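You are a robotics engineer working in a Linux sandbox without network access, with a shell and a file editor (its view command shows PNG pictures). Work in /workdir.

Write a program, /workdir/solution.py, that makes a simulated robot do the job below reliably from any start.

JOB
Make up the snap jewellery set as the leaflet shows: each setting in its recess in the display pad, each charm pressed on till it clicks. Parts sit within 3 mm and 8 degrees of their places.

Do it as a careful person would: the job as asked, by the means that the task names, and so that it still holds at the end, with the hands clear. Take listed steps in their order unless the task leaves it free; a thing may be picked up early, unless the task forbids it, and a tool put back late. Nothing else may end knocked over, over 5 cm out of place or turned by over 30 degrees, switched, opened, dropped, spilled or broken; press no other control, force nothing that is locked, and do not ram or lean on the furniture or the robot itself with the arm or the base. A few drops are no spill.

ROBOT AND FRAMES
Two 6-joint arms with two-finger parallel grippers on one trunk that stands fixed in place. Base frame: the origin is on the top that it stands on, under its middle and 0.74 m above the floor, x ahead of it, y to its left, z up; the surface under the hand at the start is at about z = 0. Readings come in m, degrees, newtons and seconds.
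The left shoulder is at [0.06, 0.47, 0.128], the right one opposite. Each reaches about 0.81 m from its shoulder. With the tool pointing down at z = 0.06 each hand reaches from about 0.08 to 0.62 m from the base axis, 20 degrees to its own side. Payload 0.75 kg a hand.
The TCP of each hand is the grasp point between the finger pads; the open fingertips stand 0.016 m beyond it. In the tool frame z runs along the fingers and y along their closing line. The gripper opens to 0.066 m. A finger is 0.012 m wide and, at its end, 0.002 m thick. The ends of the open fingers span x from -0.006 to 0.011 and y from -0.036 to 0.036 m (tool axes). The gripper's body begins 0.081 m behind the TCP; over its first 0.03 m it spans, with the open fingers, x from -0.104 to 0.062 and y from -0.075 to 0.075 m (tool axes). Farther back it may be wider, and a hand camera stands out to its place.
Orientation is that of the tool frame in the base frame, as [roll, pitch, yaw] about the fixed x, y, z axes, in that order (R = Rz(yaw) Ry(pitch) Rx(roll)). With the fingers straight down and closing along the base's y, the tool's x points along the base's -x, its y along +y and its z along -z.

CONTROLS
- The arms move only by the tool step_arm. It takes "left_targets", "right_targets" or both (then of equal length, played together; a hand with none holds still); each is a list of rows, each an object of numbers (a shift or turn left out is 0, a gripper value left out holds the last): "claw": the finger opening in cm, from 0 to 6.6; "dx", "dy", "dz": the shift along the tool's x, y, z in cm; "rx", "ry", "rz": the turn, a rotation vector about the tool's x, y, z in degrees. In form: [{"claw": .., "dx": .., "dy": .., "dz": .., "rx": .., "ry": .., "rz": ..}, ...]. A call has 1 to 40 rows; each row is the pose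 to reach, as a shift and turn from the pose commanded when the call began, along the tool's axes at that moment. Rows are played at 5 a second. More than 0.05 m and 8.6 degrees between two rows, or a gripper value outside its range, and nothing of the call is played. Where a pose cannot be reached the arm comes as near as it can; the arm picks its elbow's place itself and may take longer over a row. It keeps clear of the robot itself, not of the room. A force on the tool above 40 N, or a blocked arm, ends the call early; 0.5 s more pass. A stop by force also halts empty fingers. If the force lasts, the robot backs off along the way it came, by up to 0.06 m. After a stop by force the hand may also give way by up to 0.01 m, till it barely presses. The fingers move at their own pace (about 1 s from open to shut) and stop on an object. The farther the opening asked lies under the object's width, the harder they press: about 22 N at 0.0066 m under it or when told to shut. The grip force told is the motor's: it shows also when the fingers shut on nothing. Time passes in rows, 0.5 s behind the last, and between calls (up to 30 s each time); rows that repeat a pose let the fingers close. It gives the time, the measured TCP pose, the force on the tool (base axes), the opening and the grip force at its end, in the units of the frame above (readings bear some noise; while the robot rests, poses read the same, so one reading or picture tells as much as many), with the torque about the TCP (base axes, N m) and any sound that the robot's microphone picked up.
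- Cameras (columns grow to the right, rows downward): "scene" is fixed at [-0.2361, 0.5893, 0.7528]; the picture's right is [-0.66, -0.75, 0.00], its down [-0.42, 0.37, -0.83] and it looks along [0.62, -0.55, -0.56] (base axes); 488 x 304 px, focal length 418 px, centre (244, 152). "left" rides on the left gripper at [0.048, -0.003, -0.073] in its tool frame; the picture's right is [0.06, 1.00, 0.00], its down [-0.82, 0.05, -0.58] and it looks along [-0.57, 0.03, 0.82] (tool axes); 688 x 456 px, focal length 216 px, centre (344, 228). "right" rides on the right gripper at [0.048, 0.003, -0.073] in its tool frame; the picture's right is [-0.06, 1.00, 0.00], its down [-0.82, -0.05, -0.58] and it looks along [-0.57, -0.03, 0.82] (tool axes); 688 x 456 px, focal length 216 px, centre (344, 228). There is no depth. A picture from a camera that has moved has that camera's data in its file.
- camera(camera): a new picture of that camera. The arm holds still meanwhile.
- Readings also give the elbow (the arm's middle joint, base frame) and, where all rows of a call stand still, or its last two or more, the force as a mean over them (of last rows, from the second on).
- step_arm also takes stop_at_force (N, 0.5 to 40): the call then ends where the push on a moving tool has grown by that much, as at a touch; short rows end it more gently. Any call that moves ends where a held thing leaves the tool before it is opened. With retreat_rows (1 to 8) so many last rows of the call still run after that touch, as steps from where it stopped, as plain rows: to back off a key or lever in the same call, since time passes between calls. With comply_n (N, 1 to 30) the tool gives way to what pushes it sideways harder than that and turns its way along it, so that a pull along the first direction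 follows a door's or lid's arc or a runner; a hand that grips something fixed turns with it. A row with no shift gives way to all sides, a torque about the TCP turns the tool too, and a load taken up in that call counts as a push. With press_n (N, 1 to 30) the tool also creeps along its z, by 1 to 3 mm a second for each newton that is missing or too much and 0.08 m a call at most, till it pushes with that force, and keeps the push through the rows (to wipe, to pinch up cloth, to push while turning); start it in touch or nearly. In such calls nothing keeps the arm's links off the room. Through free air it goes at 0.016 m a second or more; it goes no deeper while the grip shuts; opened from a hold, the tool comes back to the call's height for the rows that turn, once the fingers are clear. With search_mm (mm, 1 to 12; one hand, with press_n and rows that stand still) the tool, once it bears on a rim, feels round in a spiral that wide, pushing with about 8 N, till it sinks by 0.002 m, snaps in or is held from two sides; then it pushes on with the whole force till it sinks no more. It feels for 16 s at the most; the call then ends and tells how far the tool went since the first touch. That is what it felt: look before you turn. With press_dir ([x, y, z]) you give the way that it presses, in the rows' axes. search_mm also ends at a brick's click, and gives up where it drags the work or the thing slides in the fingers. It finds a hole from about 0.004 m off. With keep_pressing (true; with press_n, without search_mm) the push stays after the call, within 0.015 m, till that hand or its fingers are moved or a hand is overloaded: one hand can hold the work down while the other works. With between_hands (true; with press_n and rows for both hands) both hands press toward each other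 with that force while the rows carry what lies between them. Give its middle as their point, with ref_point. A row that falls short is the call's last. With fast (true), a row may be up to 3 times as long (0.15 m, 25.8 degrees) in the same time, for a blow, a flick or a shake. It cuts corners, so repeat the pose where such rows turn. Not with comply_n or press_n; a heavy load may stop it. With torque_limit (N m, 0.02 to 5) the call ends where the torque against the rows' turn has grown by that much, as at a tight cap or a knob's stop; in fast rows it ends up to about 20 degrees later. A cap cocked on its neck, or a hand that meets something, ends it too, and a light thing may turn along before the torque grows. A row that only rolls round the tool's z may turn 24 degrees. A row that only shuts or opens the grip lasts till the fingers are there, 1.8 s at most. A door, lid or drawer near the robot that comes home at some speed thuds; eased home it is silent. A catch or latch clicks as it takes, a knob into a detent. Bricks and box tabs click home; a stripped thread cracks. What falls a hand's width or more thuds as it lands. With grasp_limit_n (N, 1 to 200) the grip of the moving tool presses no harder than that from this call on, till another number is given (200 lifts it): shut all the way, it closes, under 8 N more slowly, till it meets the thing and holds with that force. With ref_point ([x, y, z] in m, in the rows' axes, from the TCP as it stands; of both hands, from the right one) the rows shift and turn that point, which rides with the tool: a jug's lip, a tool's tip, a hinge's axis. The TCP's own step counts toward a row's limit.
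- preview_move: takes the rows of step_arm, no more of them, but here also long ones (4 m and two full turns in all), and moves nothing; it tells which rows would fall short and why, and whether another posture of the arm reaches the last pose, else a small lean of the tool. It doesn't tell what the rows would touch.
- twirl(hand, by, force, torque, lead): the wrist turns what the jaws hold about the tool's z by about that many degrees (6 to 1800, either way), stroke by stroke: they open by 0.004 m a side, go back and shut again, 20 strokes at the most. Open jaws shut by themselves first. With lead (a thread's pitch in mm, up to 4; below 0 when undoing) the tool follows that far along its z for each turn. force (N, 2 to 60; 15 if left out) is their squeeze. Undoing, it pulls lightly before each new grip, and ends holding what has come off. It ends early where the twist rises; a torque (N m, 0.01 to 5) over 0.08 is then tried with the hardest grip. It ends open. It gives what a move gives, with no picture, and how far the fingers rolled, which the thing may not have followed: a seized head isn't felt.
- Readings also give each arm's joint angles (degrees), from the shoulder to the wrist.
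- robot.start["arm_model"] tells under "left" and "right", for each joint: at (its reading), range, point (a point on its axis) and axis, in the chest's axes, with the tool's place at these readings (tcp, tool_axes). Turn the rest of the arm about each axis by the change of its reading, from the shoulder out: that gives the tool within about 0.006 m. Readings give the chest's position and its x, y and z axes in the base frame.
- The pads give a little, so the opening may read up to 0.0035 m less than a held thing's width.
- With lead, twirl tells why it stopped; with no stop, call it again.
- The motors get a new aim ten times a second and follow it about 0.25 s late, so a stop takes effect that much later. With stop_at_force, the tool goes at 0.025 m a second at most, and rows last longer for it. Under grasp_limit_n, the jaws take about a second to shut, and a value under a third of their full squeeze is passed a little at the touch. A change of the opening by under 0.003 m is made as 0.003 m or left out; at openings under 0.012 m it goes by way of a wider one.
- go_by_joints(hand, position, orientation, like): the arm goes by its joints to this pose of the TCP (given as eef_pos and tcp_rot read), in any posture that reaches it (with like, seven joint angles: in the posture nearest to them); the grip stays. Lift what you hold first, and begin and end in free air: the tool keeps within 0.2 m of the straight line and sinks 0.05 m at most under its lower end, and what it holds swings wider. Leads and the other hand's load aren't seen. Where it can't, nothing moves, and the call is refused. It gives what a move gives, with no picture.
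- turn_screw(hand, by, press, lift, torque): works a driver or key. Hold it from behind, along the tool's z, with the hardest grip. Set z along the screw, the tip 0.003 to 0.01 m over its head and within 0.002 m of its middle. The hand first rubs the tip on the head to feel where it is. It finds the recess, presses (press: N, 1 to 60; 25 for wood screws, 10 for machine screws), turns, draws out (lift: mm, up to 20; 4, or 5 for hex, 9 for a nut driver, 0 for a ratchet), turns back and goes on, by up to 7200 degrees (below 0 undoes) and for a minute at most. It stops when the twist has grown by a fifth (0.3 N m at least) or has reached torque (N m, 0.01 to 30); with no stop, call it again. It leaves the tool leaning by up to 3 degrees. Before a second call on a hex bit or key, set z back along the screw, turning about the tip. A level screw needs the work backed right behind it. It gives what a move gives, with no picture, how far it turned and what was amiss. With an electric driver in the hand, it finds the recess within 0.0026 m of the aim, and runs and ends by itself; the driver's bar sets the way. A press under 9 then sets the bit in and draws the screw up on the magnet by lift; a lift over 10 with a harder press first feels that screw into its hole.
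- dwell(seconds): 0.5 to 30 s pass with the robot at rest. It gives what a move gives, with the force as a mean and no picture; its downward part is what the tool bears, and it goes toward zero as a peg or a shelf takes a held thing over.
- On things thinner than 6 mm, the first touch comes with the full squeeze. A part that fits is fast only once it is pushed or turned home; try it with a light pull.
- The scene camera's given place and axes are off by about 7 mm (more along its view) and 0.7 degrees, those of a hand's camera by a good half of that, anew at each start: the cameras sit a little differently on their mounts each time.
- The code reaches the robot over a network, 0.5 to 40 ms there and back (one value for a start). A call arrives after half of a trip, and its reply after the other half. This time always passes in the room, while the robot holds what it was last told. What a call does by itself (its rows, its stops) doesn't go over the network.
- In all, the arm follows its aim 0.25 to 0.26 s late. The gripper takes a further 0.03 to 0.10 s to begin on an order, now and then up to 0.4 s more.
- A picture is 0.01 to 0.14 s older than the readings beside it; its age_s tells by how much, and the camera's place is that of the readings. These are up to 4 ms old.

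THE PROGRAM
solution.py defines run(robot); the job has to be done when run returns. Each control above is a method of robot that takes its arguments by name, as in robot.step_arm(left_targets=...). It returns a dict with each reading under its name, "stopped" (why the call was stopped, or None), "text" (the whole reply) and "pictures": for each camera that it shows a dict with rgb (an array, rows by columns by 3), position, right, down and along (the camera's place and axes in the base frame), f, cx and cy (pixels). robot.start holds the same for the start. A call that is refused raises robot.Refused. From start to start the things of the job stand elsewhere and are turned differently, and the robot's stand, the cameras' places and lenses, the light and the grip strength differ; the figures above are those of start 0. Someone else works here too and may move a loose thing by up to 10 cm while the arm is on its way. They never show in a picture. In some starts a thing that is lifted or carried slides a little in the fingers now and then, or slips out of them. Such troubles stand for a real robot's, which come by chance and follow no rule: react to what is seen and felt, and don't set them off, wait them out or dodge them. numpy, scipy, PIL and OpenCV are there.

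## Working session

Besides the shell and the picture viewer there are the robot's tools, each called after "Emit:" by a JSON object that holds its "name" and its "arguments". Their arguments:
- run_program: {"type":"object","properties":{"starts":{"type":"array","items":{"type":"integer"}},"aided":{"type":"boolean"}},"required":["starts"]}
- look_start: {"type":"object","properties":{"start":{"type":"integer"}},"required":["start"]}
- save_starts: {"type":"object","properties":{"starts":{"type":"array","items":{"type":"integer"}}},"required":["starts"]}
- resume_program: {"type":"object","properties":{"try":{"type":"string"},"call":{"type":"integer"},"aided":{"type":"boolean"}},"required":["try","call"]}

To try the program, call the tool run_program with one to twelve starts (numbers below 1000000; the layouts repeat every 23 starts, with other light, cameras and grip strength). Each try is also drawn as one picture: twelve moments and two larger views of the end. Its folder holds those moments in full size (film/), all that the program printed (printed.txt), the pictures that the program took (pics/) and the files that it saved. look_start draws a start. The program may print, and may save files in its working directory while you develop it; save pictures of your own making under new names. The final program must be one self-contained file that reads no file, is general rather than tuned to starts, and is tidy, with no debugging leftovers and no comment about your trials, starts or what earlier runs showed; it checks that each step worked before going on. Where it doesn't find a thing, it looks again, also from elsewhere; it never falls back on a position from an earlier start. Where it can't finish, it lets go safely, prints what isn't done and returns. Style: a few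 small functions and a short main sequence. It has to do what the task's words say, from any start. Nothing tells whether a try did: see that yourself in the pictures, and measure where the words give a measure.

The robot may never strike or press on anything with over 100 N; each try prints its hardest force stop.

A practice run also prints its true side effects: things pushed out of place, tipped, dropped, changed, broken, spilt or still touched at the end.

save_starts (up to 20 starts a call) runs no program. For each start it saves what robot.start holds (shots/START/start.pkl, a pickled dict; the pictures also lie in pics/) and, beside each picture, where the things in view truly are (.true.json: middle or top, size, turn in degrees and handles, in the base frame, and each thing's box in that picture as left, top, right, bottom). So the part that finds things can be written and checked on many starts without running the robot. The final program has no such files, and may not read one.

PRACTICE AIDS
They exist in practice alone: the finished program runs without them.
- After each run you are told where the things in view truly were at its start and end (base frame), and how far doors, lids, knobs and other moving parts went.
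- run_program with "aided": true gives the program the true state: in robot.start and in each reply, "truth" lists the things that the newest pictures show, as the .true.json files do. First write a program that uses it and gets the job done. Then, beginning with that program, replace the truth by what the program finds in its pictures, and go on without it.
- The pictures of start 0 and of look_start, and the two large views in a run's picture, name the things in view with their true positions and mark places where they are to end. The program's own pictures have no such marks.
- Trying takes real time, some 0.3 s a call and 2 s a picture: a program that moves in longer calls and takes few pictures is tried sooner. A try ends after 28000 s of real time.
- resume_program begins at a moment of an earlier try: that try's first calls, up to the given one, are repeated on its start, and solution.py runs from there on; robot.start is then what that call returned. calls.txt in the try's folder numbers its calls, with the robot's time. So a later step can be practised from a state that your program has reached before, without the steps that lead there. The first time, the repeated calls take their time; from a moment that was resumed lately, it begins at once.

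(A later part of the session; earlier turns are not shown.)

```bash
cd /workdir && cat src/f_find.py src/g_bench.py src/h_move.py
```

```text
# ---------------------------------------------------------------- finding the parts

# Log colours become (red - green, blue - green, brightness); in these terms, how a charm's
# body differs from the flower printed on it.
TO_DYE = np.array([(1, 0, 0), (-1, -1, 0.4), (0, 1, 0)], np.float32)
DYES = {colour: np.float32(dye) / norm(np.float32(dye)) for colour, dye in {
    "pink": (0.42, 0.17, -0.21), "white": (-0.27, -0.02, 0.18), "blue": (-0.19, 0.32, -0.22),
    "green": (-0.33, -0.2, -0.13), "yellow": (0.09, -0.5, -0.07)}.items()}
AROUND = np.c_[np.cos(np.arange(8) * np.pi / 4), np.sin(np.arange(8) * np.pi / 4)]
# The panels printed on the leaflet: place across and up its face, half height (mm), darkness.
PANELS = [(-154, 69, 31, 2), (-52, 76, 26, 2), (51, 64, 27, 1), (149, 48, 35, 1),
          (-153, 200, 55, 1), (-49, 198, 27, 1), (55, 197, 26, 1), (158, 197, 26, 2)]
TIP_COST = 0.045 / MM  # one picture tells little of height and tilt, so they need good evidence


def fuse(views, grid, measure):
    """The mean of `measure` over top views on a grid, favouring steep and near cameras."""
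    total, weights = 0, 1e-9
    for view in views:
        sight = view.pose[:3, 3] - grid
        weight = (view.sees(grid) * sight[..., 2] ** 6 / norm(sight) ** 8).astype(np.float32)
        total = total + weight[..., None] * measure(sample(view.tone, view.project(grid)))
        weights = weights + weight
    return (total / weights[..., None]).astype(np.float32)


def edge_directions(top):
    """Per pixel, the doubled angle of the edge there as a vector, of length 1 if it is strong."""
    along_x, along_y = (cv2.Sobel(top, -1, *order, scale=1 / 8) for order in ((0, 1), (1, 0)))
    xx, yy, xy = ((a * b).sum(-1) for a, b in ((along_x,) * 2, (along_y,) * 2, (along_x, along_y)))
    return np.stack([xx - yy, 2 * xy], -1) / (xx + yy + 0.04 ** 2)[..., None]


def match_outline(directions, shape, step):
    """For each pixel, how well the outline fits with its origin there, and at which yaw."""
    margin = int(0.11 / step)
    padded = np.pad(directions, ((margin, margin), (margin, margin), (0, 0)))
    layers = [padded @ np.float32([np.cos(a), np.sin(a)]) for a in np.arange(12) * np.pi / 6]
    rows, columns = directions.shape[:2]
    best, best_yaw = np.zeros((2, rows, columns), np.float32)
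    thin = slice(None, None, len(shape.points) // 45 + 1)
    for yaw in np.arange(0, 2 * np.pi, 2.5 * MM / norm(shape.points).max()):
        cells = np.round(apply(flat(0, 0, 0, yaw), shape.points[thin]) / step).astype(int) + margin
        angles = np.arctan2(shape.normals[thin, 1], shape.normals[thin, 0]) + yaw
        score = np.zeros_like(best)
        for (i, j, _), layer in zip(cells, np.round(angles * 12 / np.pi).astype(int) % 12):
            score += layers[layer][i:i + rows, j:j + columns]
        score /= len(cells)
        best_yaw[score > best] = yaw
        np.maximum(best, score, out=best)
    return best, best_yaw


def flower_contrast(dye, step):
    """Per pixel, the dye at eight places round it, where a charm's body would be, less its own."""
    soft = cv2.GaussianBlur(dye, (0, 0), 0.6 * MM / step)
    middle = cv2.GaussianBlur(dye, (0, 0), 1.4 * MM / step)
    return np.stack([cv2.warpAffine(soft, np.c_[np.eye(2), way * 6.2 * MM / step], dye.shape[1::-1],
                                    borderMode=cv2.BORDER_REPLICATE) - middle for way in AROUND])


def flower_score(contrast, colour):
    """High where the contrast is that of this colour all the way round."""
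    along, mean = np.sort(contrast @ DYES[colour], 0), contrast.mean(0)
    return along[:4].mean(0) - norm(mean - along.mean(0)[..., None] * DYES[colour])


def peaks(score, least, count):
    """The indices of the highest local maxima."""
    found = np.argwhere((score >= cv2.dilate(score, np.ones((9, 9)))) & (score > least))
    return sorted(map(tuple, found), key=lambda index: -score[index])[:count]


def locate_charm(view, colour, pose, reach):
    """The pose of a charm within `reach` of `pose` and at its height, from its flower; or None."""
    step, half = 0.4 * MM, np.full(2, reach + 8 * MM)
    local = table_grid(-half, half, step, 0)
    grid = apply(pose, local + (0, 0, CHARM_TOP))
    dye = sample(view.tone, view.project(grid)) @ TO_DYE
    score = flower_score(flower_contrast(dye, step), colour) * view.sees(grid)
    found = [local[index] for index in peaks(score, 0.06, 50) if norm(local[index]) < reach]
    if not found:
        return None
    middle, tint = found[0], dye @ DYES[colour]
    for _ in range(6):
        radius = norm(local - middle)
        petals = np.median(tint[radius < 3.2 * MM])
        body = np.median(tint[(radius > 5 * MM) & (radius < 6.5 * MM)])
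        weight = np.clip(2.5 * (body - tint) / max(body - petals, 0.05) - 0.75, 0, 1)
        weight = np.where(radius < 2 * MM, 1, weight) * np.clip((5.6 * MM - radius) / MM, 0, 1)
        middle = np.average(local.reshape(-1, 3), 0, weight.ravel())
    return pose @ frame(middle)


def locate_fallen(views, point):
    """How a fallen charm near `point` lies, and its pose; or None."""
    step, fits = 0.7 * MM, []
    grid = table_grid(point[:2] - 0.022, point[:2] + 0.022, step, point[2])
    directions = fuse(views, grid + (0, 0, CHARM_TOP), edge_directions)
    for kind, shape in FALLEN.items():
        score, yaw = match_outline(directions, shape, step)
        fits += [(score[index], kind, flat(*grid[index], yaw[index])) for index in peaks(score, 0.62, 1)]
        trace("      fallen", kind, score.max().round(2))
    return max(fits, key=lambda fit: fit[0])[1:] if fits else None


def locate_setting(view, shape, pose, pivot, reaches):
    """Shift and turn a setting about `pivot` till its lines lie on ridges of contrast.

    `reaches` limit the search along x, y and the line of sight, and about x, y and z.
    Returns the pose, or None if its outline or its studs do not show.
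    """
    points, tangents = contours(shape)
    sight = apply(inverse(pivot), view.pose[:3, 3])
    levers = np.abs(apply(inverse(pivot) @ pose, points)).max(0)
    units = np.diag([1, 1, 1, 2 / levers[1], 2 / levers[0], 1 / levers.max()])
    units[2, :3] = 2 * sight / sight[2]
    change, seen = np.zeros(6), view.sees(apply(pose, points))

    def moved(x):
        return pivot @ frame(x[:3], x[3:]) @ inverse(pivot) @ pose
    if seen.mean() < 0.25:
        return None
    points, tangents = points[seen], tangents[seen]
    wide = np.ceil(np.array(reaches) / np.diag(units) / (0.7 * MM)).astype(int)
    first = wide * (1, 1, 0, 0, 0, 1) if np.prod(2 * wide + 1) > 20000 else wide
    for step, counts in [(0.7 * MM, first)] + [(s * MM, np.minimum(2 * wide, 2))
                                               for s in (0.6, 0.4, 0.25, 0.15)]:
        grid = np.array(list(itertools.product(*[range(-c, c + 1) for c in counts])))
        margin = int(3 * counts.max() * step * view.f / norm(sight)) + 6
        pixels, across, slopes = view.profiles(moved(change), points, tangents,
                                               np.arange(-margin, margin + 0.1, 0.25))
        ridges = norm(slopes) / (gaussian_filter1d(norm(slopes), 8, axis=1) + 0.03)
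        shifts = [((view.project(apply(moved(change + step * unit), points)) - pixels)
                   * across).sum(1) for unit in units]
        cells = np.clip(np.round((grid @ shifts + margin) * 4), 0, 8 * margin).astype(int)
        hits = ridges[np.arange(len(points)), cells]
        tipped = (np.abs(change + step * grid @ units) / np.diag(units))[:, 2:5].sum(1)
        scores = hits.mean(1) - TIP_COST * tipped
        weights = np.exp((scores - scores.max()) / 0.004)
        change += step * (weights @ grid / weights.sum()) @ units
    best, studs = hits[scores.argmax()], points[:, 2] > PLATE + STUD / 2
    there = best[~studs].mean() > 0.7 and (studs.sum() < 12 or best[studs].mean() > 0.45)
    trace("      fit", round(best[~studs].mean(), 2), round(best[studs].sum() / max(studs.sum(), 1), 2), round(seen.mean(), 2))
    return moved(change) if there else None


def locate_leaflet(view, near):
    """The middle of the leaflet's foot, from the pattern of its panels; or None."""
    y, height = (a.ravel() for a in np.meshgrid(np.arange(-204, 205, 12), np.arange(6, 250, 12)))
    face = apply(SLOPE, np.c_[0 * y, y, height] * MM)
    shade = sum(-dark * (np.abs(y - panel_y) < 42) * (np.abs(height - middle) < half)
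                for panel_y, middle, half, dark in PANELS)

    def likeness(points):
        pixels = view.project(points)
        seen = sample(view.free, pixels)
        count = seen.sum(1, keepdims=True) + 1e-6
        a, b = (seen * (v - (seen * v).sum(1, keepdims=True) / count)
                for v in (sample(view.tone, pixels)[..., 1], shade))
        return (a * b).sum(1) / (norm(a) * norm(b) + 1) * np.sqrt(count[:, 0] / len(shade))
    for reach, step in (((0.1, 0.2), 0.012), ((0.012, 0.012), 0.003)):
        spots, fits = table_grid(-np.array(reach), np.add(reach, 1e-6), step, 0).reshape(-1, 1, 3), []
        for yaw in np.arange(-5, 6) * step / 0.25:
            scores = likeness(apply(near, spots + apply(flat(0, 0, 0, yaw), face)))
            fits.append((scores.max(), near @ flat(*spots[scores.argmax(), 0], yaw)))
        score, near = max(fits, key=lambda fit: fit[0])
    trace("   leaflet", round(score, 2), near[:2, 3].round(3), round(yaw_of(near) / DEG, 1))
    return near if score > 0.42 else None


# ---------------------------------------------------------------- what lies where

# How far to search for a setting: along x, y and the line of sight, and about x, y and z.
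LYING = (8 * MM, 8 * MM, 0, 0, 0, 6 * DEG)
ON_RECESS = (6 * MM, 6 * MM, 2 * MM, 6 * DEG, 6 * DEG, 6 * DEG)
IN_RECESS = (2 * MM, 2 * MM, 0, 0, 0, 2 * DEG)
IN_HAND = (10 * MM, 0, 4 * MM, 0, 12 * DEG, 0)


class Thing:
    """A setting or a charm (known by its colour, or by how it fell), with its underside's pose."""

    def __init__(self, kind, pose):
        self.kind, self.pose, self.shape = kind, pose, {**SETTINGS, **FALLEN}.get(kind, CHARM)
        self.held, self.width = None, None  # its pose in the tool frame and its width there

    def rim(self):
        return apply(self.pose, self.shape.points)

    def middle(self):
        return self.rim().mean(0)

    def box(self):
        height = PLATE + STUD / 4 if self.kind in SETTINGS else CHARM_TOP
        low, high = self.shape.points.min(0), self.shape.points.max(0) + (0, 0, height)
        return self.pose @ frame((low + high) / 2), (high - low) / 2

    def sight(self, view, reaches=LYING, pivot=None):
        """Correct its pose from a picture; False if it does not show near there."""
        if self.kind in FALLEN:
            return locate_fallen([view], self.pose[:3, 3]) is not None
        if self.kind in DYES:
            pose = locate_charm(view, self.kind, self.pose, np.mean(reaches[:2]))
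        else:
            if pivot is None:
                pivot = self.pose @ frame(self.shape.points.mean(0) + (0, 0, PLATE))
            pose = locate_setting(view, self.shape, self.pose, pivot, reaches)
        self.pose = self.pose if pose is None else pose
        return pose is not None


class Bench:
    """The pad, the furniture round it, the loose parts and the steps that are done."""

    def __init__(self, pad, arms):
        self.pad, self.floor = pad, raised(pad, -FELT)
        self.furniture = [(self.floor @ pose, half) for pose, half in FURNITURE] + robot_boxes(arms)
        self.loose, self.done, self.failed_grips = [], {}, []
        self.trouble_spot, self.odd_spots = pad[:3, 3], []

    def to_do(self):
        return [step for step in STEPS if step not in self.done]

    def mounted(self, charms_only=False):
        return [thing for step, thing in self.done.items() if step.stud or not charms_only]

    def pad_edges(self):
        return pad_model([LEAFLET[step.recess] for step in self.to_do() if not step.stud])

    def missing(self, kind):
        """How many parts of this kind have yet to be found."""
        return sum(s.kind == kind for s in self.to_do()) - sum(t.kind == kind for t in self.loose)

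    def boxes(self, but=()):
        """Everything that the hand must not touch, the bench top aside."""
        return (self.furniture + [(self.pad @ frame((0, 0, -FELT / 2)), (0.0865, 0.1165, FELT / 2))]
                + [thing.box() for thing in self.loose + self.mounted() if thing not in but])

    def move_pad(self, pose):
        for thing in self.mounted():
            thing.pose = pose @ inverse(self.pad) @ thing.pose
        self.pad = pose

    def sight_leaflet(self, view):
        foot = locate_leaflet(view, self.floor @ flat(0.16, 0))
        if foot is not None:
            self.furniture[0] = foot @ BOARD[0], BOARD[1]

    def surface(self, points):
        """The points moved up or down onto the bench top, the pad's felt or a seated setting."""
        on_pad = (np.abs(apply(inverse(self.pad), points)[..., :2]) < (0.086, 0.116)).all(-1)
        points = np.concatenate([points[..., :2], FELT * on_pad[..., None]], -1)
        on_setting = distances(points, [thing.box() for thing in self.mounted()]) < 0
        points[on_setting, 2] += PLATE - RECESS_DEPTH
        return points

    def confirm(self, thing, views):
        """Whether a part shows by itself in one of the nearest views that nothing blocks."""
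        top = thing.middle() + (0, 0, CHARM_TOP)
        clear = [view for view in views if view.sees(top[None])[0]
                 and distances(np.linspace(top, view.pose[:3, 3], 30), self.furniture).min() > 0]
        clear.sort(key=lambda view: norm(view.pose[:3, 3] - top))
        return any(thing.sight(view) for view in clear[:3])

    def scan(self, views, low, high):
        """Find anew the loose parts between two corners, and spots that may be missing charms."""
        step = 1.4 * MM
        grid = self.surface(table_grid(low - 0.05, high + 0.05, step, 0))
        self.loose = [thing for thing in self.loose if (thing.middle()[:2] < low).any()
                      or (thing.middle()[:2] > high).any()]
        known = self.furniture + [thing.box() for thing in self.loose + self.mounted()]
        free = distances(grid + (0, 0, 5 * MM), known) > 2 * MM
        directions = fuse(views, grid + (0, 0, PLATE), edge_directions)
        contrast = flower_contrast(fuse(views, grid + (0, 0, CHARM_TOP), lambda t: t @ TO_DYE), step)
        for kind in filter(self.missing, [*SETTINGS, *DYES]):
            if kind in SETTINGS:
                score, yaw = match_outline(directions * free[..., None], SETTINGS[kind], step)
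            else:
                score, yaw = flower_score(contrast, kind), np.zeros(free.shape)
            for index in peaks(score * free, 0.6 if kind in SETTINGS else 0.12, 12):
                thing = Thing(kind, flat(*grid[index], yaw[index]))
                if self.missing(kind) and free[index] and self.confirm(thing, views):
                    cells = ((thing.rim() - grid[0, 0])[:, 1::-1] / step).round().astype(np.int32)
                    inside = cv2.fillConvexPoly(np.zeros(free.shape, np.uint8), cv2.convexHull(cells), 1)
                    free[cv2.dilate(inside, np.ones((5, 5))) > 0] = False
                    self.loose.append(thing)
                    trace("   found", thing.kind, thing.pose[:3, 3].round(3), round(float(score[index]), 2))
        self.odd_spots = []
        if any(map(self.missing, DYES)):
            score = np.max([match_outline(directions * free[..., None], shape, step)[0]
                            for shape in (CHARM, FALLEN["on edge"])], 0)
            self.odd_spots = [grid[index] for index in peaks(score * free, 0.5, 4)]
            trace("   odd", [(grid[i][:2].round(3).tolist(), round(float(score[i]), 2)) for i in peaks(score * free, 0.5, 4)])


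# ---------------------------------------------------------------- moving about

TUCKED = np.array([0, -5, 100, 0, 85, 0]) * DEG
HOVER = 0.06
STRETCH = 0.58  # plans keep the wrist this near the shoulder, to leave room for corrections
BENCH_TOP = (frame((0, 0, -1)), (2, 2, 1))
# Where to look for the parts, measured from the pad.
SURVEY = [(-0.13, -0.27), (0.03, -0.27), (0.17, -0.27), (0.12, -0.04), (0.17, 0.22), (0.03, 0.26),
          (-0.02, 0.14), (-0.18, 0.22), (-0.27, 0.1), (-0.13, -0.03), (-0.28, -0.1)]
# Looks at the pad that bring out an arm's errors: distance, roll, sideways lean, forward lean.
CALIBRATION = [(0.16, 35, 0, 0), (0.12, 95, 0, 0), (0.12, 0, 0, 22), (0.12, 0, 22, 0),
               (0.1, 0, 0, -13), (0.12, 0, -22, 0), (0.12, -85, 0, 0), (0.07, -25, 0, 0)]


def travel(arm, bench, goal, claw=None):
    """Go to a posture, rising and drawing in on the way as far as it takes to stay clear."""
    if goal is None:
        raise Mishap("the place is out of reach")
    if not arm.anchored:
        arm.anchor()
    points, boxes = hand_points(max(arm.width, claw or 0)), bench.boxes() + [BENCH_TOP]
    if arm.load:
        points = np.vstack([points, apply(arm.load.held, arm.load.shape.points[::4])])
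    ends = clearance([arm.tcp(), arm.tcp(goal)], points, boxes)
    t = np.linspace(0, 1, 21)[1:, None]
    line = arm.q + (3 * t ** 2 - 2 * t ** 3) * (goal - arm.q)
    bow = np.sqrt(4 * t * (1 - t)) * (TUCKED - line) * (0, 1, 1, 1, 1, 0)
    routes = []
    for share in (0, 0.1, 0.2, 0.35, 0.5, 0.75, 1):
        path = line + share * bow
        routes.append((clearance([arm.tcp(q) for q in path], points, boxes), path))
        if routes[-1][0] > min(0.025, ends - 3 * MM):
            break
    path = max(routes, key=lambda route: route[0])[1]
    arm.move(*path, claw=claw, pace=0.025 if arm.load else 0.04)
    if np.abs(arm.q - goal).max() > 3 * DEG:
        arm.lose_aim("the arm fell short")


def back_off(arm, distance=HOVER):
    """Draw the hand back along its fingers, as far as the arm can."""
    for share in (1, 0.6, 0.3):
        goal = arm.solve(arm.tcp() @ frame((0, 0, -distance * share)))
        if goal is not None:
            return arm.move(goal, pace=0.015)


def park(arm, bench):
    """Draw the arm back to its own side, if it is not there."""
    if abs(arm.q[0]) > 15 * DEG or arm.tcp()[2, 3] < 0.12:
        travel(arm, bench, TUCKED, claw=OPEN)


def viewpoint(arm, bench, point, distance, roll=0, side=0, lean=0):
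    """A posture that shows `point` ahead of the fingers, leant as little as will do; or None."""
    x, y, _ = point - apply(arm.base(), arm.pivots[1])
    for extra in (0, 8, -8, 16, -16, 24, -24, 32, 40, 48):
        pose = (tool_pose(point, np.arctan2(y, x), (lean + extra) * DEG, side * DEG)
                @ flat(0, 0, 0, roll * DEG) @ frame((-0.03, 0, -distance)))
        if clearance([pose], hand_points(OPEN), bench.boxes() + [BENCH_TOP]) > 0.03:
            q = arm.solve(pose, STRETCH + 0.01)
            if q is not None:
                return q
    return None


def look_from(arm, bench, postures):
    """Pictures from those of the postures that the arm can take."""
    views = []
    for q in postures:
        if q is not None:
            try:
                travel(arm, bench, q, claw=OPEN)
                views.append(arm.look())
            except Mishap:
                continue
    return views


def sight_pad(view, bench):
    """The pad's pose in this picture, tracked from where it was or searched for; or None."""
    model = bench.pad_edges()
    pose, count, share = refine([view], model, bench.pad, [0.03] * 3 + [0.1] * 3, (14, 9, 6, 4, 2))
    if share < 0.6:
        pose, count, share = find_pad(view, model, bench.pad)
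    return pose if share > 0.6 and count > 120 else None


def calibrate(arm, bench, distance_added=0.0):
    """Measure the arm's errors from looks at the pad."""
    sightings = []
    for distance, roll, side, lean in [(0.24, 0, 0, 0)] + CALIBRATION:
        q = viewpoint(arm, bench, bench.pad[:3, 3], distance + distance_added, roll, side, lean)
        for view in look_from(arm, bench, [q]):
            pose = sight_pad(view, bench)
            if pose is not None:
                sightings.append((view, view.edges(bench.pad_edges(), pose, 2), bench.pad))
                fit_errors(arm, sightings)
    if len(sightings) >= 4:
        fingers = sight_fingers([view for view, _, _ in sightings])
        miss = fit_errors(arm, sightings + [fingers])
        arm.calibrated = miss < 0.6
        trace("calib", arm.side, len(sightings), round(miss, 2))
    return arm.calibrated


def survey(arm, bench, roll=0):
    """Look over the whole bench for the loose parts; again, turned, if some do not show."""
    points, views = apply(bench.floor, [(x, y, 0) for x, y in SURVEY]), []
    for turn in (roll, roll + 50):
        views += look_from(arm, bench, [viewpoint(arm, bench, p, 0.22, turn, lean=-8) for p in points])
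        if views:
            bench.scan(views, bench.floor[:2, 3] - 0.4, bench.floor[:2, 3] + (0.3, 0.4))
        if not any(map(bench.missing, [*SETTINGS, *DYES])):
            return


def look_round(arm, bench, point):
    """Look for the loose parts near one point, from several sides."""
    points = bench.surface(point + np.array([(-0.05, 0, 0), (0.03, 0.05, 0), (0.03, -0.05, 0)]))
    views = look_from(arm, bench, [viewpoint(arm, bench, p, 0.17, roll)
                                   for p, roll in zip(points, (0, 40, -40))])
    if views:
        bench.scan(views, point[:2] - 0.13, point[:2] + 0.13)
```

```bash
cd /workdir && cat src/i_pick.py src/j_job.py
```

```text
# ---------------------------------------------------------------- picking up and putting down

Plan = namedtuple("Plan", "arm hold width direct")  # `direct`: fit for assembly, not just to move it
SPARE = 12 * MM  # how much wider than a part the fingers open for it


def hold_for(grip, flip, lean=0.0, height=4.2 * MM):
    """The tool's pose in a part's frame, the fingertips `height` above what the part lies on."""
    x, y, turn, _ = grip
    point = (x * MM, y * MM, height + 5 * MM * abs(np.sin(lean)))
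    return tool_pose(point, turn * DEG + flip, lean) @ frame(-PADS)


def room_at(arm, pose, width, boxes):
    """The clearance for coming down to a tool pose, up to 12 mm; -1 if it is out of reach."""
    hover, points = pose @ frame((0, 0, -HOVER)), hand_points(min(width, OPEN))
    room = min(clearance([pose, raised(pose, 0.015)], points, boxes),
               clearance([hover], hand_points(OPEN), boxes), 12 * MM)
    if room < 0 or clearance([pose], points[points[:, 2] < -0.02], [BENCH_TOP]) < 8 * MM:
        return -1
    return -1 if any(arm.solve(p, STRETCH) is None for p in (pose, hover)) else room


def grips_for(thing):
    """The ways to take a part: cost, grip, the fingertips' height, and if it is fit for assembly.

    A part that is only to be moved is taken lower, or, where there is no room, by a stud.
    """
    on_bench = thing.pose[2, 3] < FELT / 2  # on the pad, its height is not known well enough
    for rank, grip in enumerate(thing.shape.grips):
        if thing.kind in SETTINGS:
            yield 2 * rank, grip, RECESS_DEPTH + 1.2 * MM, on_bench
            yield 2 * rank + 10, grip, 1.8 * MM, False
        else:
            yield 0, grip, 3.2 * MM, on_bench
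            yield 10, grip, (1.8 if on_bench else 3.2) * MM, False
    for (x, y), turn in itertools.product(thing.shape.studs, range(0, 180, 20)):
        yield 70, (x, y, turn, STUD_WIDTH / MM), PLATE, False


def plan_grip(arms, bench, thing, target):
    """The best arm and grip for a part: upright, roomy, by the right arm, and not yet failed."""
    options = [(cost + abs(lean) + 25 * (arm is not arms[0]), arm, grip, flip, lean * DEG, height, fit)
               for cost, grip, height, fit in grips_for(thing) for arm in arms for flip in (0, np.pi)
               for lean in (0, 7, -7, 14, -14, 22, -22, 30, -30, 38, -38)
               if not fit or arm is arms[0] and abs(lean) < 15]
    boxes, least, best = bench.boxes(but=[thing]), np.inf, None
    for cost, arm, grip, flip, lean, height, fit in sorted(options, key=lambda option: option[0]):
        if cost > least:
            break
        hold, width = hold_for(grip, flip, lean, height), grip[3] * MM
        room = room_at(arm, thing.pose @ hold, width + SPARE, boxes)
        if room < 0 or (fit and target is not None
                        and room_at(arm, target @ hold, width + SPARE, boxes) < 2 * MM):
            continue
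        cost += np.interp(room / MM, (0, 3, 12), (70, 27, 0))
        cost += 0.5 * abs(arm.solve(thing.pose @ hold)[5])
        for failed in bench.failed_grips:
            change = inverse(failed) @ thing.pose @ hold
            cost += 30 * (norm(turn_of(change)) < 35 * DEG and norm(change[:3, 3]) < 12 * MM)
        if cost < least:
            least, best = cost, Plan(arm, hold, width, fit)
    if best is None:
        raise Mishap("there is no way to grip it")
    return best


def pick_up(bench, thing, plan):
    """Take a loose part off the bench and note how it sits in the hand."""
    arm, bench.trouble_spot = plan.arm, thing.middle()
    bench.failed_grips.append(thing.pose @ plan.hold)
    travel(arm, bench, arm.solve(thing.pose @ plan.hold @ frame((0, 0, -HOVER))), claw=OPEN)
    if not thing.sight(arm.look()):
        raise Mishap("it is no longer there")
    goal = thing.pose @ plan.hold
    arm.line_up(goal, 0.016, 1.2 * MM, claw=plan.width + SPARE)
    arm.land(goal[:3, 3], 0.9 * MM if thing.kind in SETTINGS else 1.3 * MM)
    arm.grip(0)
    if not -4 * MM < arm.width - plan.width < 2 * MM:
        raise Mishap("the fingers did not close on it")
    view = arm.look()
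    centring = frame((0, -apply(inverse(view.tcp), goal[:3, 3])[1], 0))
    thing.pose = level(view.tcp @ centring @ inverse(view.tcp) @ thing.pose, thing.pose[2, 3])
    if not thing.sight(view) and thing.kind in SETTINGS:
        raise Mishap("it does not show between the fingers")
    thing.held, thing.width = inverse(view.tcp) @ thing.pose, plan.width
    trace("   grip", round((arm.width - plan.width) / MM, 1), (apply(thing.held @ plan.hold, (0, 0, 0)) / MM).round(1))
    bench.loose.remove(thing)
    bench.failed_grips.clear()
    arm.load = thing
    back_off(arm)


def check_hold(view, thing):
    """See how the part sits in the fingers now; False if it does not show there."""
    before = thing.held
    thing.pose = view.tcp @ thing.held
    there = thing.sight(view, IN_HAND, view.tcp @ frame(PADS))
    thing.held = inverse(view.tcp) @ thing.pose
    change = frame(-PADS) @ thing.held @ inverse(before) @ frame(PADS)
    trace("   held", (change[:3, 3] / MM).round(1), (turn_of(change) / DEG).round(1))
    return there and view.width > thing.width - 4 * MM


def let_go(arm, bench, pose, rise=HOVER):
    """Open the fingers, leaving the part at `pose`, and draw the hand back."""
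    thing, arm.load = arm.load, None
    thing.pose, bench.trouble_spot = pose, pose[:3, 3]
    bench.loose.append(thing)
    arm.grip(thing.width + 8 * MM)
    back_off(arm, rise)


def staging_place(arm, right, bench):
    """A free place near by where this arm can leave its part for the right one to go on with."""
    spots = apply(bench.floor, table_grid((-0.22, -0.32), (0.14, 0.27), 0.02, 0).reshape(-1, 3))
    boxes, thing, grip = bench.boxes(), arm.load, arm.load.shape.grips[0]
    reach = norm((spots - apply(right.base(), right.pivots[1]))[:, :2])
    spots = spots[(reach > 0.25) & (reach < 0.54) & (distances(spots, boxes) > 0.025)]
    spots = spots[np.argsort(norm(spots - thing.pose[:3, 3]))]

    def suits(pose, room):
        if thing.kind in FALLEN:
            return tipping_poses(right, thing.kind, pose, boxes, room) is not None
        return any(room_at(right, pose @ hold_for(grip, flip), grip[3] * MM + SPARE, boxes) > room
                   for flip in (0, np.pi))
    for gap, spot, turn in itertools.product((0.02, 0.008), spots, (0, 30, -30, 60, -60, 90, -90)):
        pose = flat(*spot, yaw_of(thing.pose) + turn * DEG) @ flat(-grip[0] * MM, 0)
        if (distances(apply(pose, thing.shape.points), boxes).min() > gap
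                and room_at(arm, pose @ inverse(thing.held), thing.width + SPARE, boxes) > gap / 2
                and suits(pose, gap / 2)):
            return pose
    raise Mishap("there is no free place to put it down")


def put_down(arm, bench, pose):
    """Leave the held part at a pose."""
    thing = arm.load
    travel(arm, bench, arm.solve(pose @ inverse(thing.held) @ frame((0, 0, -HOVER))))
    check_hold(arm.look(), thing)
    goal = pose @ inverse(thing.held)
    arm.line_up(goal, 0.016, 2 * MM)
    arm.lower(goal[:3, 3], push=2 * MM)
    let_go(arm, bench, level(arm.tcp() @ thing.held, pose[2, 3]))


def take(arms, bench, thing, target=None):
    """Pick a part up with the arm that suits, the other out of the way; returns the plan."""
    right, left = arms
    plan = plan_grip(arms, bench, thing, target)
    trace(thing.kind, plan.arm.side, plan.direct, round(np.arccos(-plan.hold[2, 2]) / DEG), round(plan.width / MM), thing.pose[:3, 3].round(3))
    if plan.arm is left and not left.calibrated:
        park(right, bench)
        if not calibrate(left, bench, 0.05):
            raise Mishap("the left camera did not find the pad")
        plan = plan_grip(arms, bench, thing, target)
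    park(right if plan.arm is left else left, bench)
    pick_up(bench, thing, plan)
    return plan


def fetch(arms, bench, kind, target):
    """Get a part of this kind into the right hand, by way of a better place if it lies badly."""
    for _ in range(4):
        things = [thing for thing in bench.loose if thing.kind == kind]
        if not things:
            raise Mishap("it was not found")
        thing = min(things, key=lambda t: norm((t.pose - bench.pad)[:2, 3]))
        plan = take(arms, bench, thing, target)
        if plan.direct:
            return thing
        put_down(plan.arm, bench, staging_place(plan.arm, arms[0], bench))
    raise Mishap("it could not be brought within reach")


# ---------------------------------------------------------------- righting a fallen charm

TIPPING = np.linspace(50, -40, 7) * DEG  # the hand's leans through a quarter turn
# Where the fingertips take a fallen charm and leave it: ahead of its middle, and how high (mm).
TIPPING_ENDS = {"upturned": ((0, 6.3), (0, 11.5)), "on edge": ((3, 7.5), (0, 6.5))}
TIPPING_OPENING = 0.036


def tipping_poses(arm, kind, pose, boxes, room):
    """The tool's poses for a quarter turn, which always goes the same way; None without room."""
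    x, y, _ = pose[:3, 3] - apply(arm.base(), arm.pivots[1])
    heading = np.arctan2(y, x) - 65 * DEG
    if kind == "on edge":
        heading += wrap(2 * (yaw_of(pose) - heading)) / 2
    first, last = TIPPING_ENDS[kind]
    way = zip([first] + [(0, 30)] * len(TIPPING) + [last], [TIPPING[0], *TIPPING, TIPPING[-1]])
    poses = [flat(*pose[:3, 3], heading) @ tool_pose((ahead * MM, 0, height * MM), 0, lean)
             @ frame(-PADS) for (ahead, height), lean in way]
    fits = pose[2, 3] < FELT / 2 and all(
        room_at(arm, p, TIPPING_OPENING, boxes) > room
        and (np.abs(arm.solve(p)[[2, 3, 5]]) < np.radians((135, 65, 160))).all() for p in poses)
    return poses if fits else None


def tip_over(arm, bench, poses):
    """Take a charm with the hand leant far back, and leave it with the hand leant far forward."""
    first, *turning, last = poses
    travel(arm, bench, arm.solve(raised(first, 0.04)), claw=OPEN)
    arm.line_up(first, 0.016, 1.2 * MM, claw=TIPPING_OPENING)
    arm.land(first[:3, 3], 1.3 * MM)
    arm.grip(0)
    trace("   tipping", arm.width)
    if arm.width > 8 * MM:
        arm.move(*map(arm.solve, turning), pace=0.015)
        arm.line_up(last, 0.016, 2 * MM)
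        arm.land(last[:3, 3], 2 * MM)
    arm.grip(TIPPING_OPENING)
    back_off(arm)


def examine(arms, bench, spot):
    """Look closely at an odd spot; if a fallen charm lies there, tip it till it is upright."""
    right, left = arms
    for _ in range(7):
        park(left, bench)
        bench.trouble_spot = spot
        views = look_from(right, bench, [viewpoint(right, bench, spot, 0.08, r) for r in (0, 50)])
        if views:
            bench.scan(views, spot[:2] - 0.02, spot[:2] + 0.02)
        near = [odd for odd in bench.odd_spots if norm(odd - spot) < 0.04]
        found = locate_fallen(views, near[0]) if views and near else None
        if found is None:
            return
        charm = Thing(*found)
        poses = tipping_poses(right, *found, bench.boxes(), 3 * MM)
        trace("!!! fallen", found[0], found[1][:3, 3].round(3), round(yaw_of(found[1]) / DEG), poses is not None)
        if poses is None:
            bench.loose.append(charm)
            arm = take(arms, bench, charm).arm
            put_down(arm, bench, staging_place(arm, right, bench))
        else:
            tip_over(right, bench, poses)
        spot = charm.pose[:3, 3]


def search(arms, bench, kind, roll, anew):
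    """Make sure of a loose part of this kind: at odd spots first, then over the whole bench."""
    for everywhere in (False, True):
        if everywhere and (anew or not any(thing.kind == kind for thing in bench.loose)):
            park(arms[1], bench)
            survey(arms[0], bench, roll)
        spots, bench.odd_spots = bench.odd_spots, []
        for spot in spots:
            if any(map(bench.missing, DYES)):
                examine(arms, bench, spot)
        bench.odd_spots = []


# ---------------------------------------------------------------- the assembly

ATTEMPTS = 7
# Where to look for the pad, one after the other: x, y and the camera's roll.
PAD_SEARCH = [(0.33, -0.2, 45), (0.3, -0.2, -30), (0.3, -0.4, 0), (0.25, 0.0, 0)]
# Where to look at a held part and its place from, in the tool's axes from straight above.
ASIDE = [(0, 0, 0), (-0.025, 0, 0), (-0.035, 0.01, -0.02), (-0.01, -0.02, -0.03)]


def track_pad(view, bench):
    """Bring the pad's place, and that of what is mounted on it, up to date; False if unseen."""
    pose, count, share = refine([view.without(bench.mounted())], bench.pad_edges(), bench.pad,
                                (3 * MM, 3 * MM, 1e-5, 1e-5, 1e-5, 0.02), (6, 3, 2))
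    trace("   pad", count, round(share, 2), ((pose - bench.pad)[:2, 3] / MM).round(1))
    if share < 0.4 or count < 30:
        return False
    bench.move_pad(pose)
    return True


def take_aim(arm, bench, pose, setting=None):
    """Over where the held part is to go, see exactly where it, the pad and its setting are."""
    for aside in ASIDE[1:] if setting else ASIDE:
        travel(arm, bench, arm.solve(raised(pose @ inverse(arm.load.held), 0.04) @ frame(aside)))
        view = arm.look()
        if check_hold(view, arm.load) and track_pad(view.without([arm.load]), bench):
            view = view.without([arm.load] + bench.mounted(charms_only=True))
            if setting is None or setting.sight(view, IN_RECESS):
                return
    raise Mishap("it and its place do not both show")


def check_seat(arm, bench, setting, place, sunk):
    """See that a setting lies in its recess; more strictly so if it was not felt to sink."""
    for distance, lean in ((0.08, 0), (0.12, 20)):
        travel(arm, bench, viewpoint(arm, bench, setting.middle(), distance, lean=lean), claw=OPEN)
        view = arm.look()
        if track_pad(view.without([setting]), bench) and setting.sight(view, ON_RECESS):
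            break
    else:
        raise Mishap("it does not show in its recess")
    off = setting.rim() - apply(bench.pad @ place, setting.shape.points)
    trace("   seated", round(norm(off[:, :2]).max() / MM, 1), (off.mean(0) / MM).round(1), round(off[:, 2].max() / MM, 1))
    high = np.ptp(off[:, 2]) > 2.2 * MM if sunk else off[:, 2].max() > 1.2 * MM
    if high or norm(off[:, :2]).max() > 2.2 * MM:
        setting.pose = level(setting.pose, FELT)
        raise Mishap("it rests on the rim of its recess")
    setting.pose = bench.pad @ place


def seat_setting(arm, bench, recess):
    """Lay the held setting into its recess, feeling round till it sinks."""
    setting, place = arm.load, raised(recess.place, -RECESS_DEPTH)
    take_aim(arm, bench, bench.pad @ place)
    goal = bench.pad @ place @ inverse(setting.held)
    span = norm(apply(setting.held, setting.shape.points)[:, :2]).max()
    arm.line_up(raised(goal, RECESS_DEPTH), 6 * MM, 0.4 * MM, span)
    trace("   above", ((arm.landing_miss(raised(goal, RECESS_DEPTH))) / MM).round(1), "roll", round(arm.q[5] / DEG))
    arm.lower(goal[:3, 3], push=1.5 * MM)
    trace("   down", ((arm.tcp() - goal)[:3, 3] / MM).round(1), arm.push)
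    for radius in (2.5, 4, 5.5):
        arm.wiggle(radius * MM)
        trace("   wiggled", ((arm.tcp() - goal)[:3, 3] / MM).round(1), arm.push)
        sunk = arm.tcp()[2, 3] < goal[2, 3] + 1.1 * MM
        if sunk:
            break
        if arm.push < 4:
            arm.press(2 * MM)
    let_go(arm, bench, bench.pad @ place)
    check_seat(arm, bench, setting, place, sunk)


def roomiest(arm, bench, setting, seat, held, width):
    """The turn about a stud that leaves the fingers the most room, with the least wrist roll."""
    boxes, options = bench.boxes(but=[setting]), []
    for turn in np.arange(0, 2 * np.pi, 15 * DEG):
        pose = seat @ flat(0, 0, 0, turn) @ inverse(held)
        room = min(room_at(arm, pose, width, boxes), 7 * MM)
        if room > 0:
            options.append((0.7 * abs(arm.solve(pose)[5]) - room / MM, turn))
    if not options:
        raise Mishap("the stud is out of reach")
    return flat(0, 0, 0, min(options)[1])


def press_home(arm, most):
    """Push down in steps till the charm snaps or the push has reached `most` newtons."""
    for _ in range(most // 4):
        if arm.snapped or arm.push > most - 2:
            break
        arm.press(4 * MM)
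        trace("     =", (arm.tcp()[2, 3] / MM).round(1), arm.push, arm.snapped)


def press_with_tips(arm, charm):
    """Press on the charm's top with the shut fingers."""
    trace("   tips")
    arm.grip(0)
    goal = tool_pose(apply(charm.pose, (0, 0, CHARM_TOP)), yaw_of(arm.tcp()) + np.pi) @ frame(-PADS)
    arm.line_up(goal, 10 * MM, 0.7 * MM)
    arm.lower(goal[:3, 3], push=2 * MM)
    press_home(arm, 32)
    back_off(arm, 0.03)


def mount_charm(arm, bench, setting, x, y):
    """Set the held charm on a stud and press it on till it snaps."""
    charm, stud = arm.load, flat(x * MM, y * MM, PLATE)
    stud = stud @ roomiest(arm, bench, setting, setting.pose @ stud, charm.held, charm.width + 8 * MM)
    take_aim(arm, bench, setting.pose @ stud, setting)
    goal = setting.pose @ stud @ inverse(charm.held)
    arm.snapped = False
    arm.line_up(raised(goal, STUD), 6 * MM, 0.45 * MM)
    trace("   above", ((arm.landing_miss(raised(goal, STUD))) / MM).round(1), "roll", round(arm.q[5] / DEG))
    arm.lower(goal[:3, 3], push=2 * MM)
    trace("   down", ((arm.tcp() - goal)[:3, 3] / MM).round(1), arm.push)
    if arm.tcp()[2, 3] > goal[2, 3] + 2.5 * MM:
        arm.wiggle(2.5 * MM)
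    press_home(arm, 22)
    trace("   end", ((arm.tcp() - goal)[:3, 3] / MM).round(1), arm.push, arm.snapped)
    let_go(arm, bench, setting.pose @ stud, 0.03)
    if not arm.snapped and charm.sight(arm.look()):
        press_with_tips(arm, charm)
    if not arm.snapped:
        raise Mishap("it did not snap on")


def empty_hands(arms, bench):
    """Put down what is still held and draw the hands back."""
    for arm in arms:
        if arm.load:
            bench.trouble_spot, arm.load.pose = arm.tcp()[:3, 3], arm.tcp() @ arm.load.held
            if arm.width > arm.load.width - 4 * MM:
                back_off(arm, 0.03)
                put_down(arm, bench, staging_place(arm, arms[0], bench))
            arm.load = None
        if arm.tcp()[2, 3] < 0.06:
            arm.grip(arm.width + 8 * MM)
            back_off(arm)


def recover(arms, bench):
    """After a mishap, free the hands and see where the pad and the parts near by now lie."""
    right, left = arms
    empty_hands(arms, bench)
    park(left, bench)
    for view in look_from(right, bench, [viewpoint(right, bench, bench.pad[:3, 3], 0.2)]):
        bench.sight_leaflet(view)
        pose = sight_pad(view, bench)
        if pose is not None and norm(apply(pose - bench.pad, FELT_EDGE[0])[:, :2]).max() > 4 * MM:
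            trace("!!! pad moved", (pose - bench.pad)[:3, 3].round(3))
            bench.move_pad(level(pose, FELT))
    look_round(right, bench, bench.trouble_spot)


def carry_out(arms, bench, step):
    """Fetch a step's part and fit it, looking for it again and starting over if that goes wrong."""
    right, recess = arms[0], LEAFLET[step.recess]
    for attempt in range(ATTEMPTS):
        try:
            if attempt:
                recover(arms, bench)
            search(arms, bench, step.kind, -12 * attempt - 20, anew=attempt in (3, 5))
            part = fetch(arms, bench, step.kind, None if step.stud else bench.pad @ recess.place)
            if step.stud:
                mount_charm(right, bench, bench.done[STEPS[step.recess]], *step.stud)
            else:
                seat_setting(right, bench, recess)
            bench.loose.remove(part)
            bench.done[step] = part
            return
        except (Mishap, right.robot.Refused) as trouble:
            print(f"{describe(step)}: {trouble}")
    raise Mishap(f"{ATTEMPTS} attempts were in vain")


def describe(step):
    setting = LEAFLET[step.recess].kind
    return f"{step.kind} charm on the {setting}" if step.stud else f"{setting} into its recess"


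def find_bench(arms):
    """Look for the pad and measure the right arm against it; returns the bench, or None."""
    right, left = arms
    for x, y, roll in PAD_SEARCH:
        guess = Bench(flat(x, y, FELT), arms)
        park(left, guess)
        for view in look_from(right, guess, [viewpoint(right, guess, guess.pad[:3, 3], 0.26, roll)]):
            pose = sight_pad(view, guess)
            if pose is not None:
                # The camera is not yet true enough to tell a slight turn from none.
                yaw = yaw_of(pose) if abs(yaw_of(pose)) > 7 * DEG else 0
                pad = flat(pose[0, 3], pose[1, 3], FELT, yaw)
                fit_errors(right, [(view, view.edges(guess.pad_edges(), pose, 2), pad)])
                bench = Bench(pad, arms)
                bench.sight_leaflet(view)
                if calibrate(right, bench):
                    trace_calibration(right, pad)
                    bench.furniture[len(FURNITURE):] = robot_boxes(arms)
                    return bench
    return None


def inspect(arm, bench):
    """Look the set over; charms that show in their place from no side are not done after all."""
    unseen = [step for step in bench.done if step.stud]
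    for roll, side, lean in ((0, 0, 0), (0, 25, 15), (0, -25, 15), (70, 0, 30), (-70, 0, -15)):
        q = viewpoint(arm, bench, bench.pad[:3, 3], 0.13, roll, side, lean)
        for view in look_from(arm, bench, [q] if unseen else []):
            unseen = [step for step in unseen
                      if locate_charm(view, step.kind, bench.done[step].pose, 4 * MM) is None]
            trace("   unseen", len(unseen))
    for step in unseen:
        del bench.done[step]


def withdraw(arms, bench):
    """Leave both hands empty and clear of the work, whatever has gone before."""
    for _ in range(3):
        try:
            empty_hands(arms, bench)
            for arm in arms:
                park(arm, bench)
            return
        except (Mishap, arms[0].robot.Refused) as trouble:
            print(f"Withdrawing: {trouble}")


def run(robot):
    arms = Arm(robot, "right"), Arm(robot, "left")
    bench = find_bench(arms)
    if bench is None:
        print("Nothing is done: the display pad was not found.")
        return
    try:
        survey(arms[0], bench)
        for step in STEPS:
            carry_out(arms, bench, step)
        inspect(arms[0], bench)
    except (Mishap, robot.Refused) as trouble:
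        print(f"Giving up: {trouble}")
    withdraw(arms, bench)
    print("Not done: " + "; ".join(map(describe, bench.to_do())) if bench.to_do() else "All done.")
```

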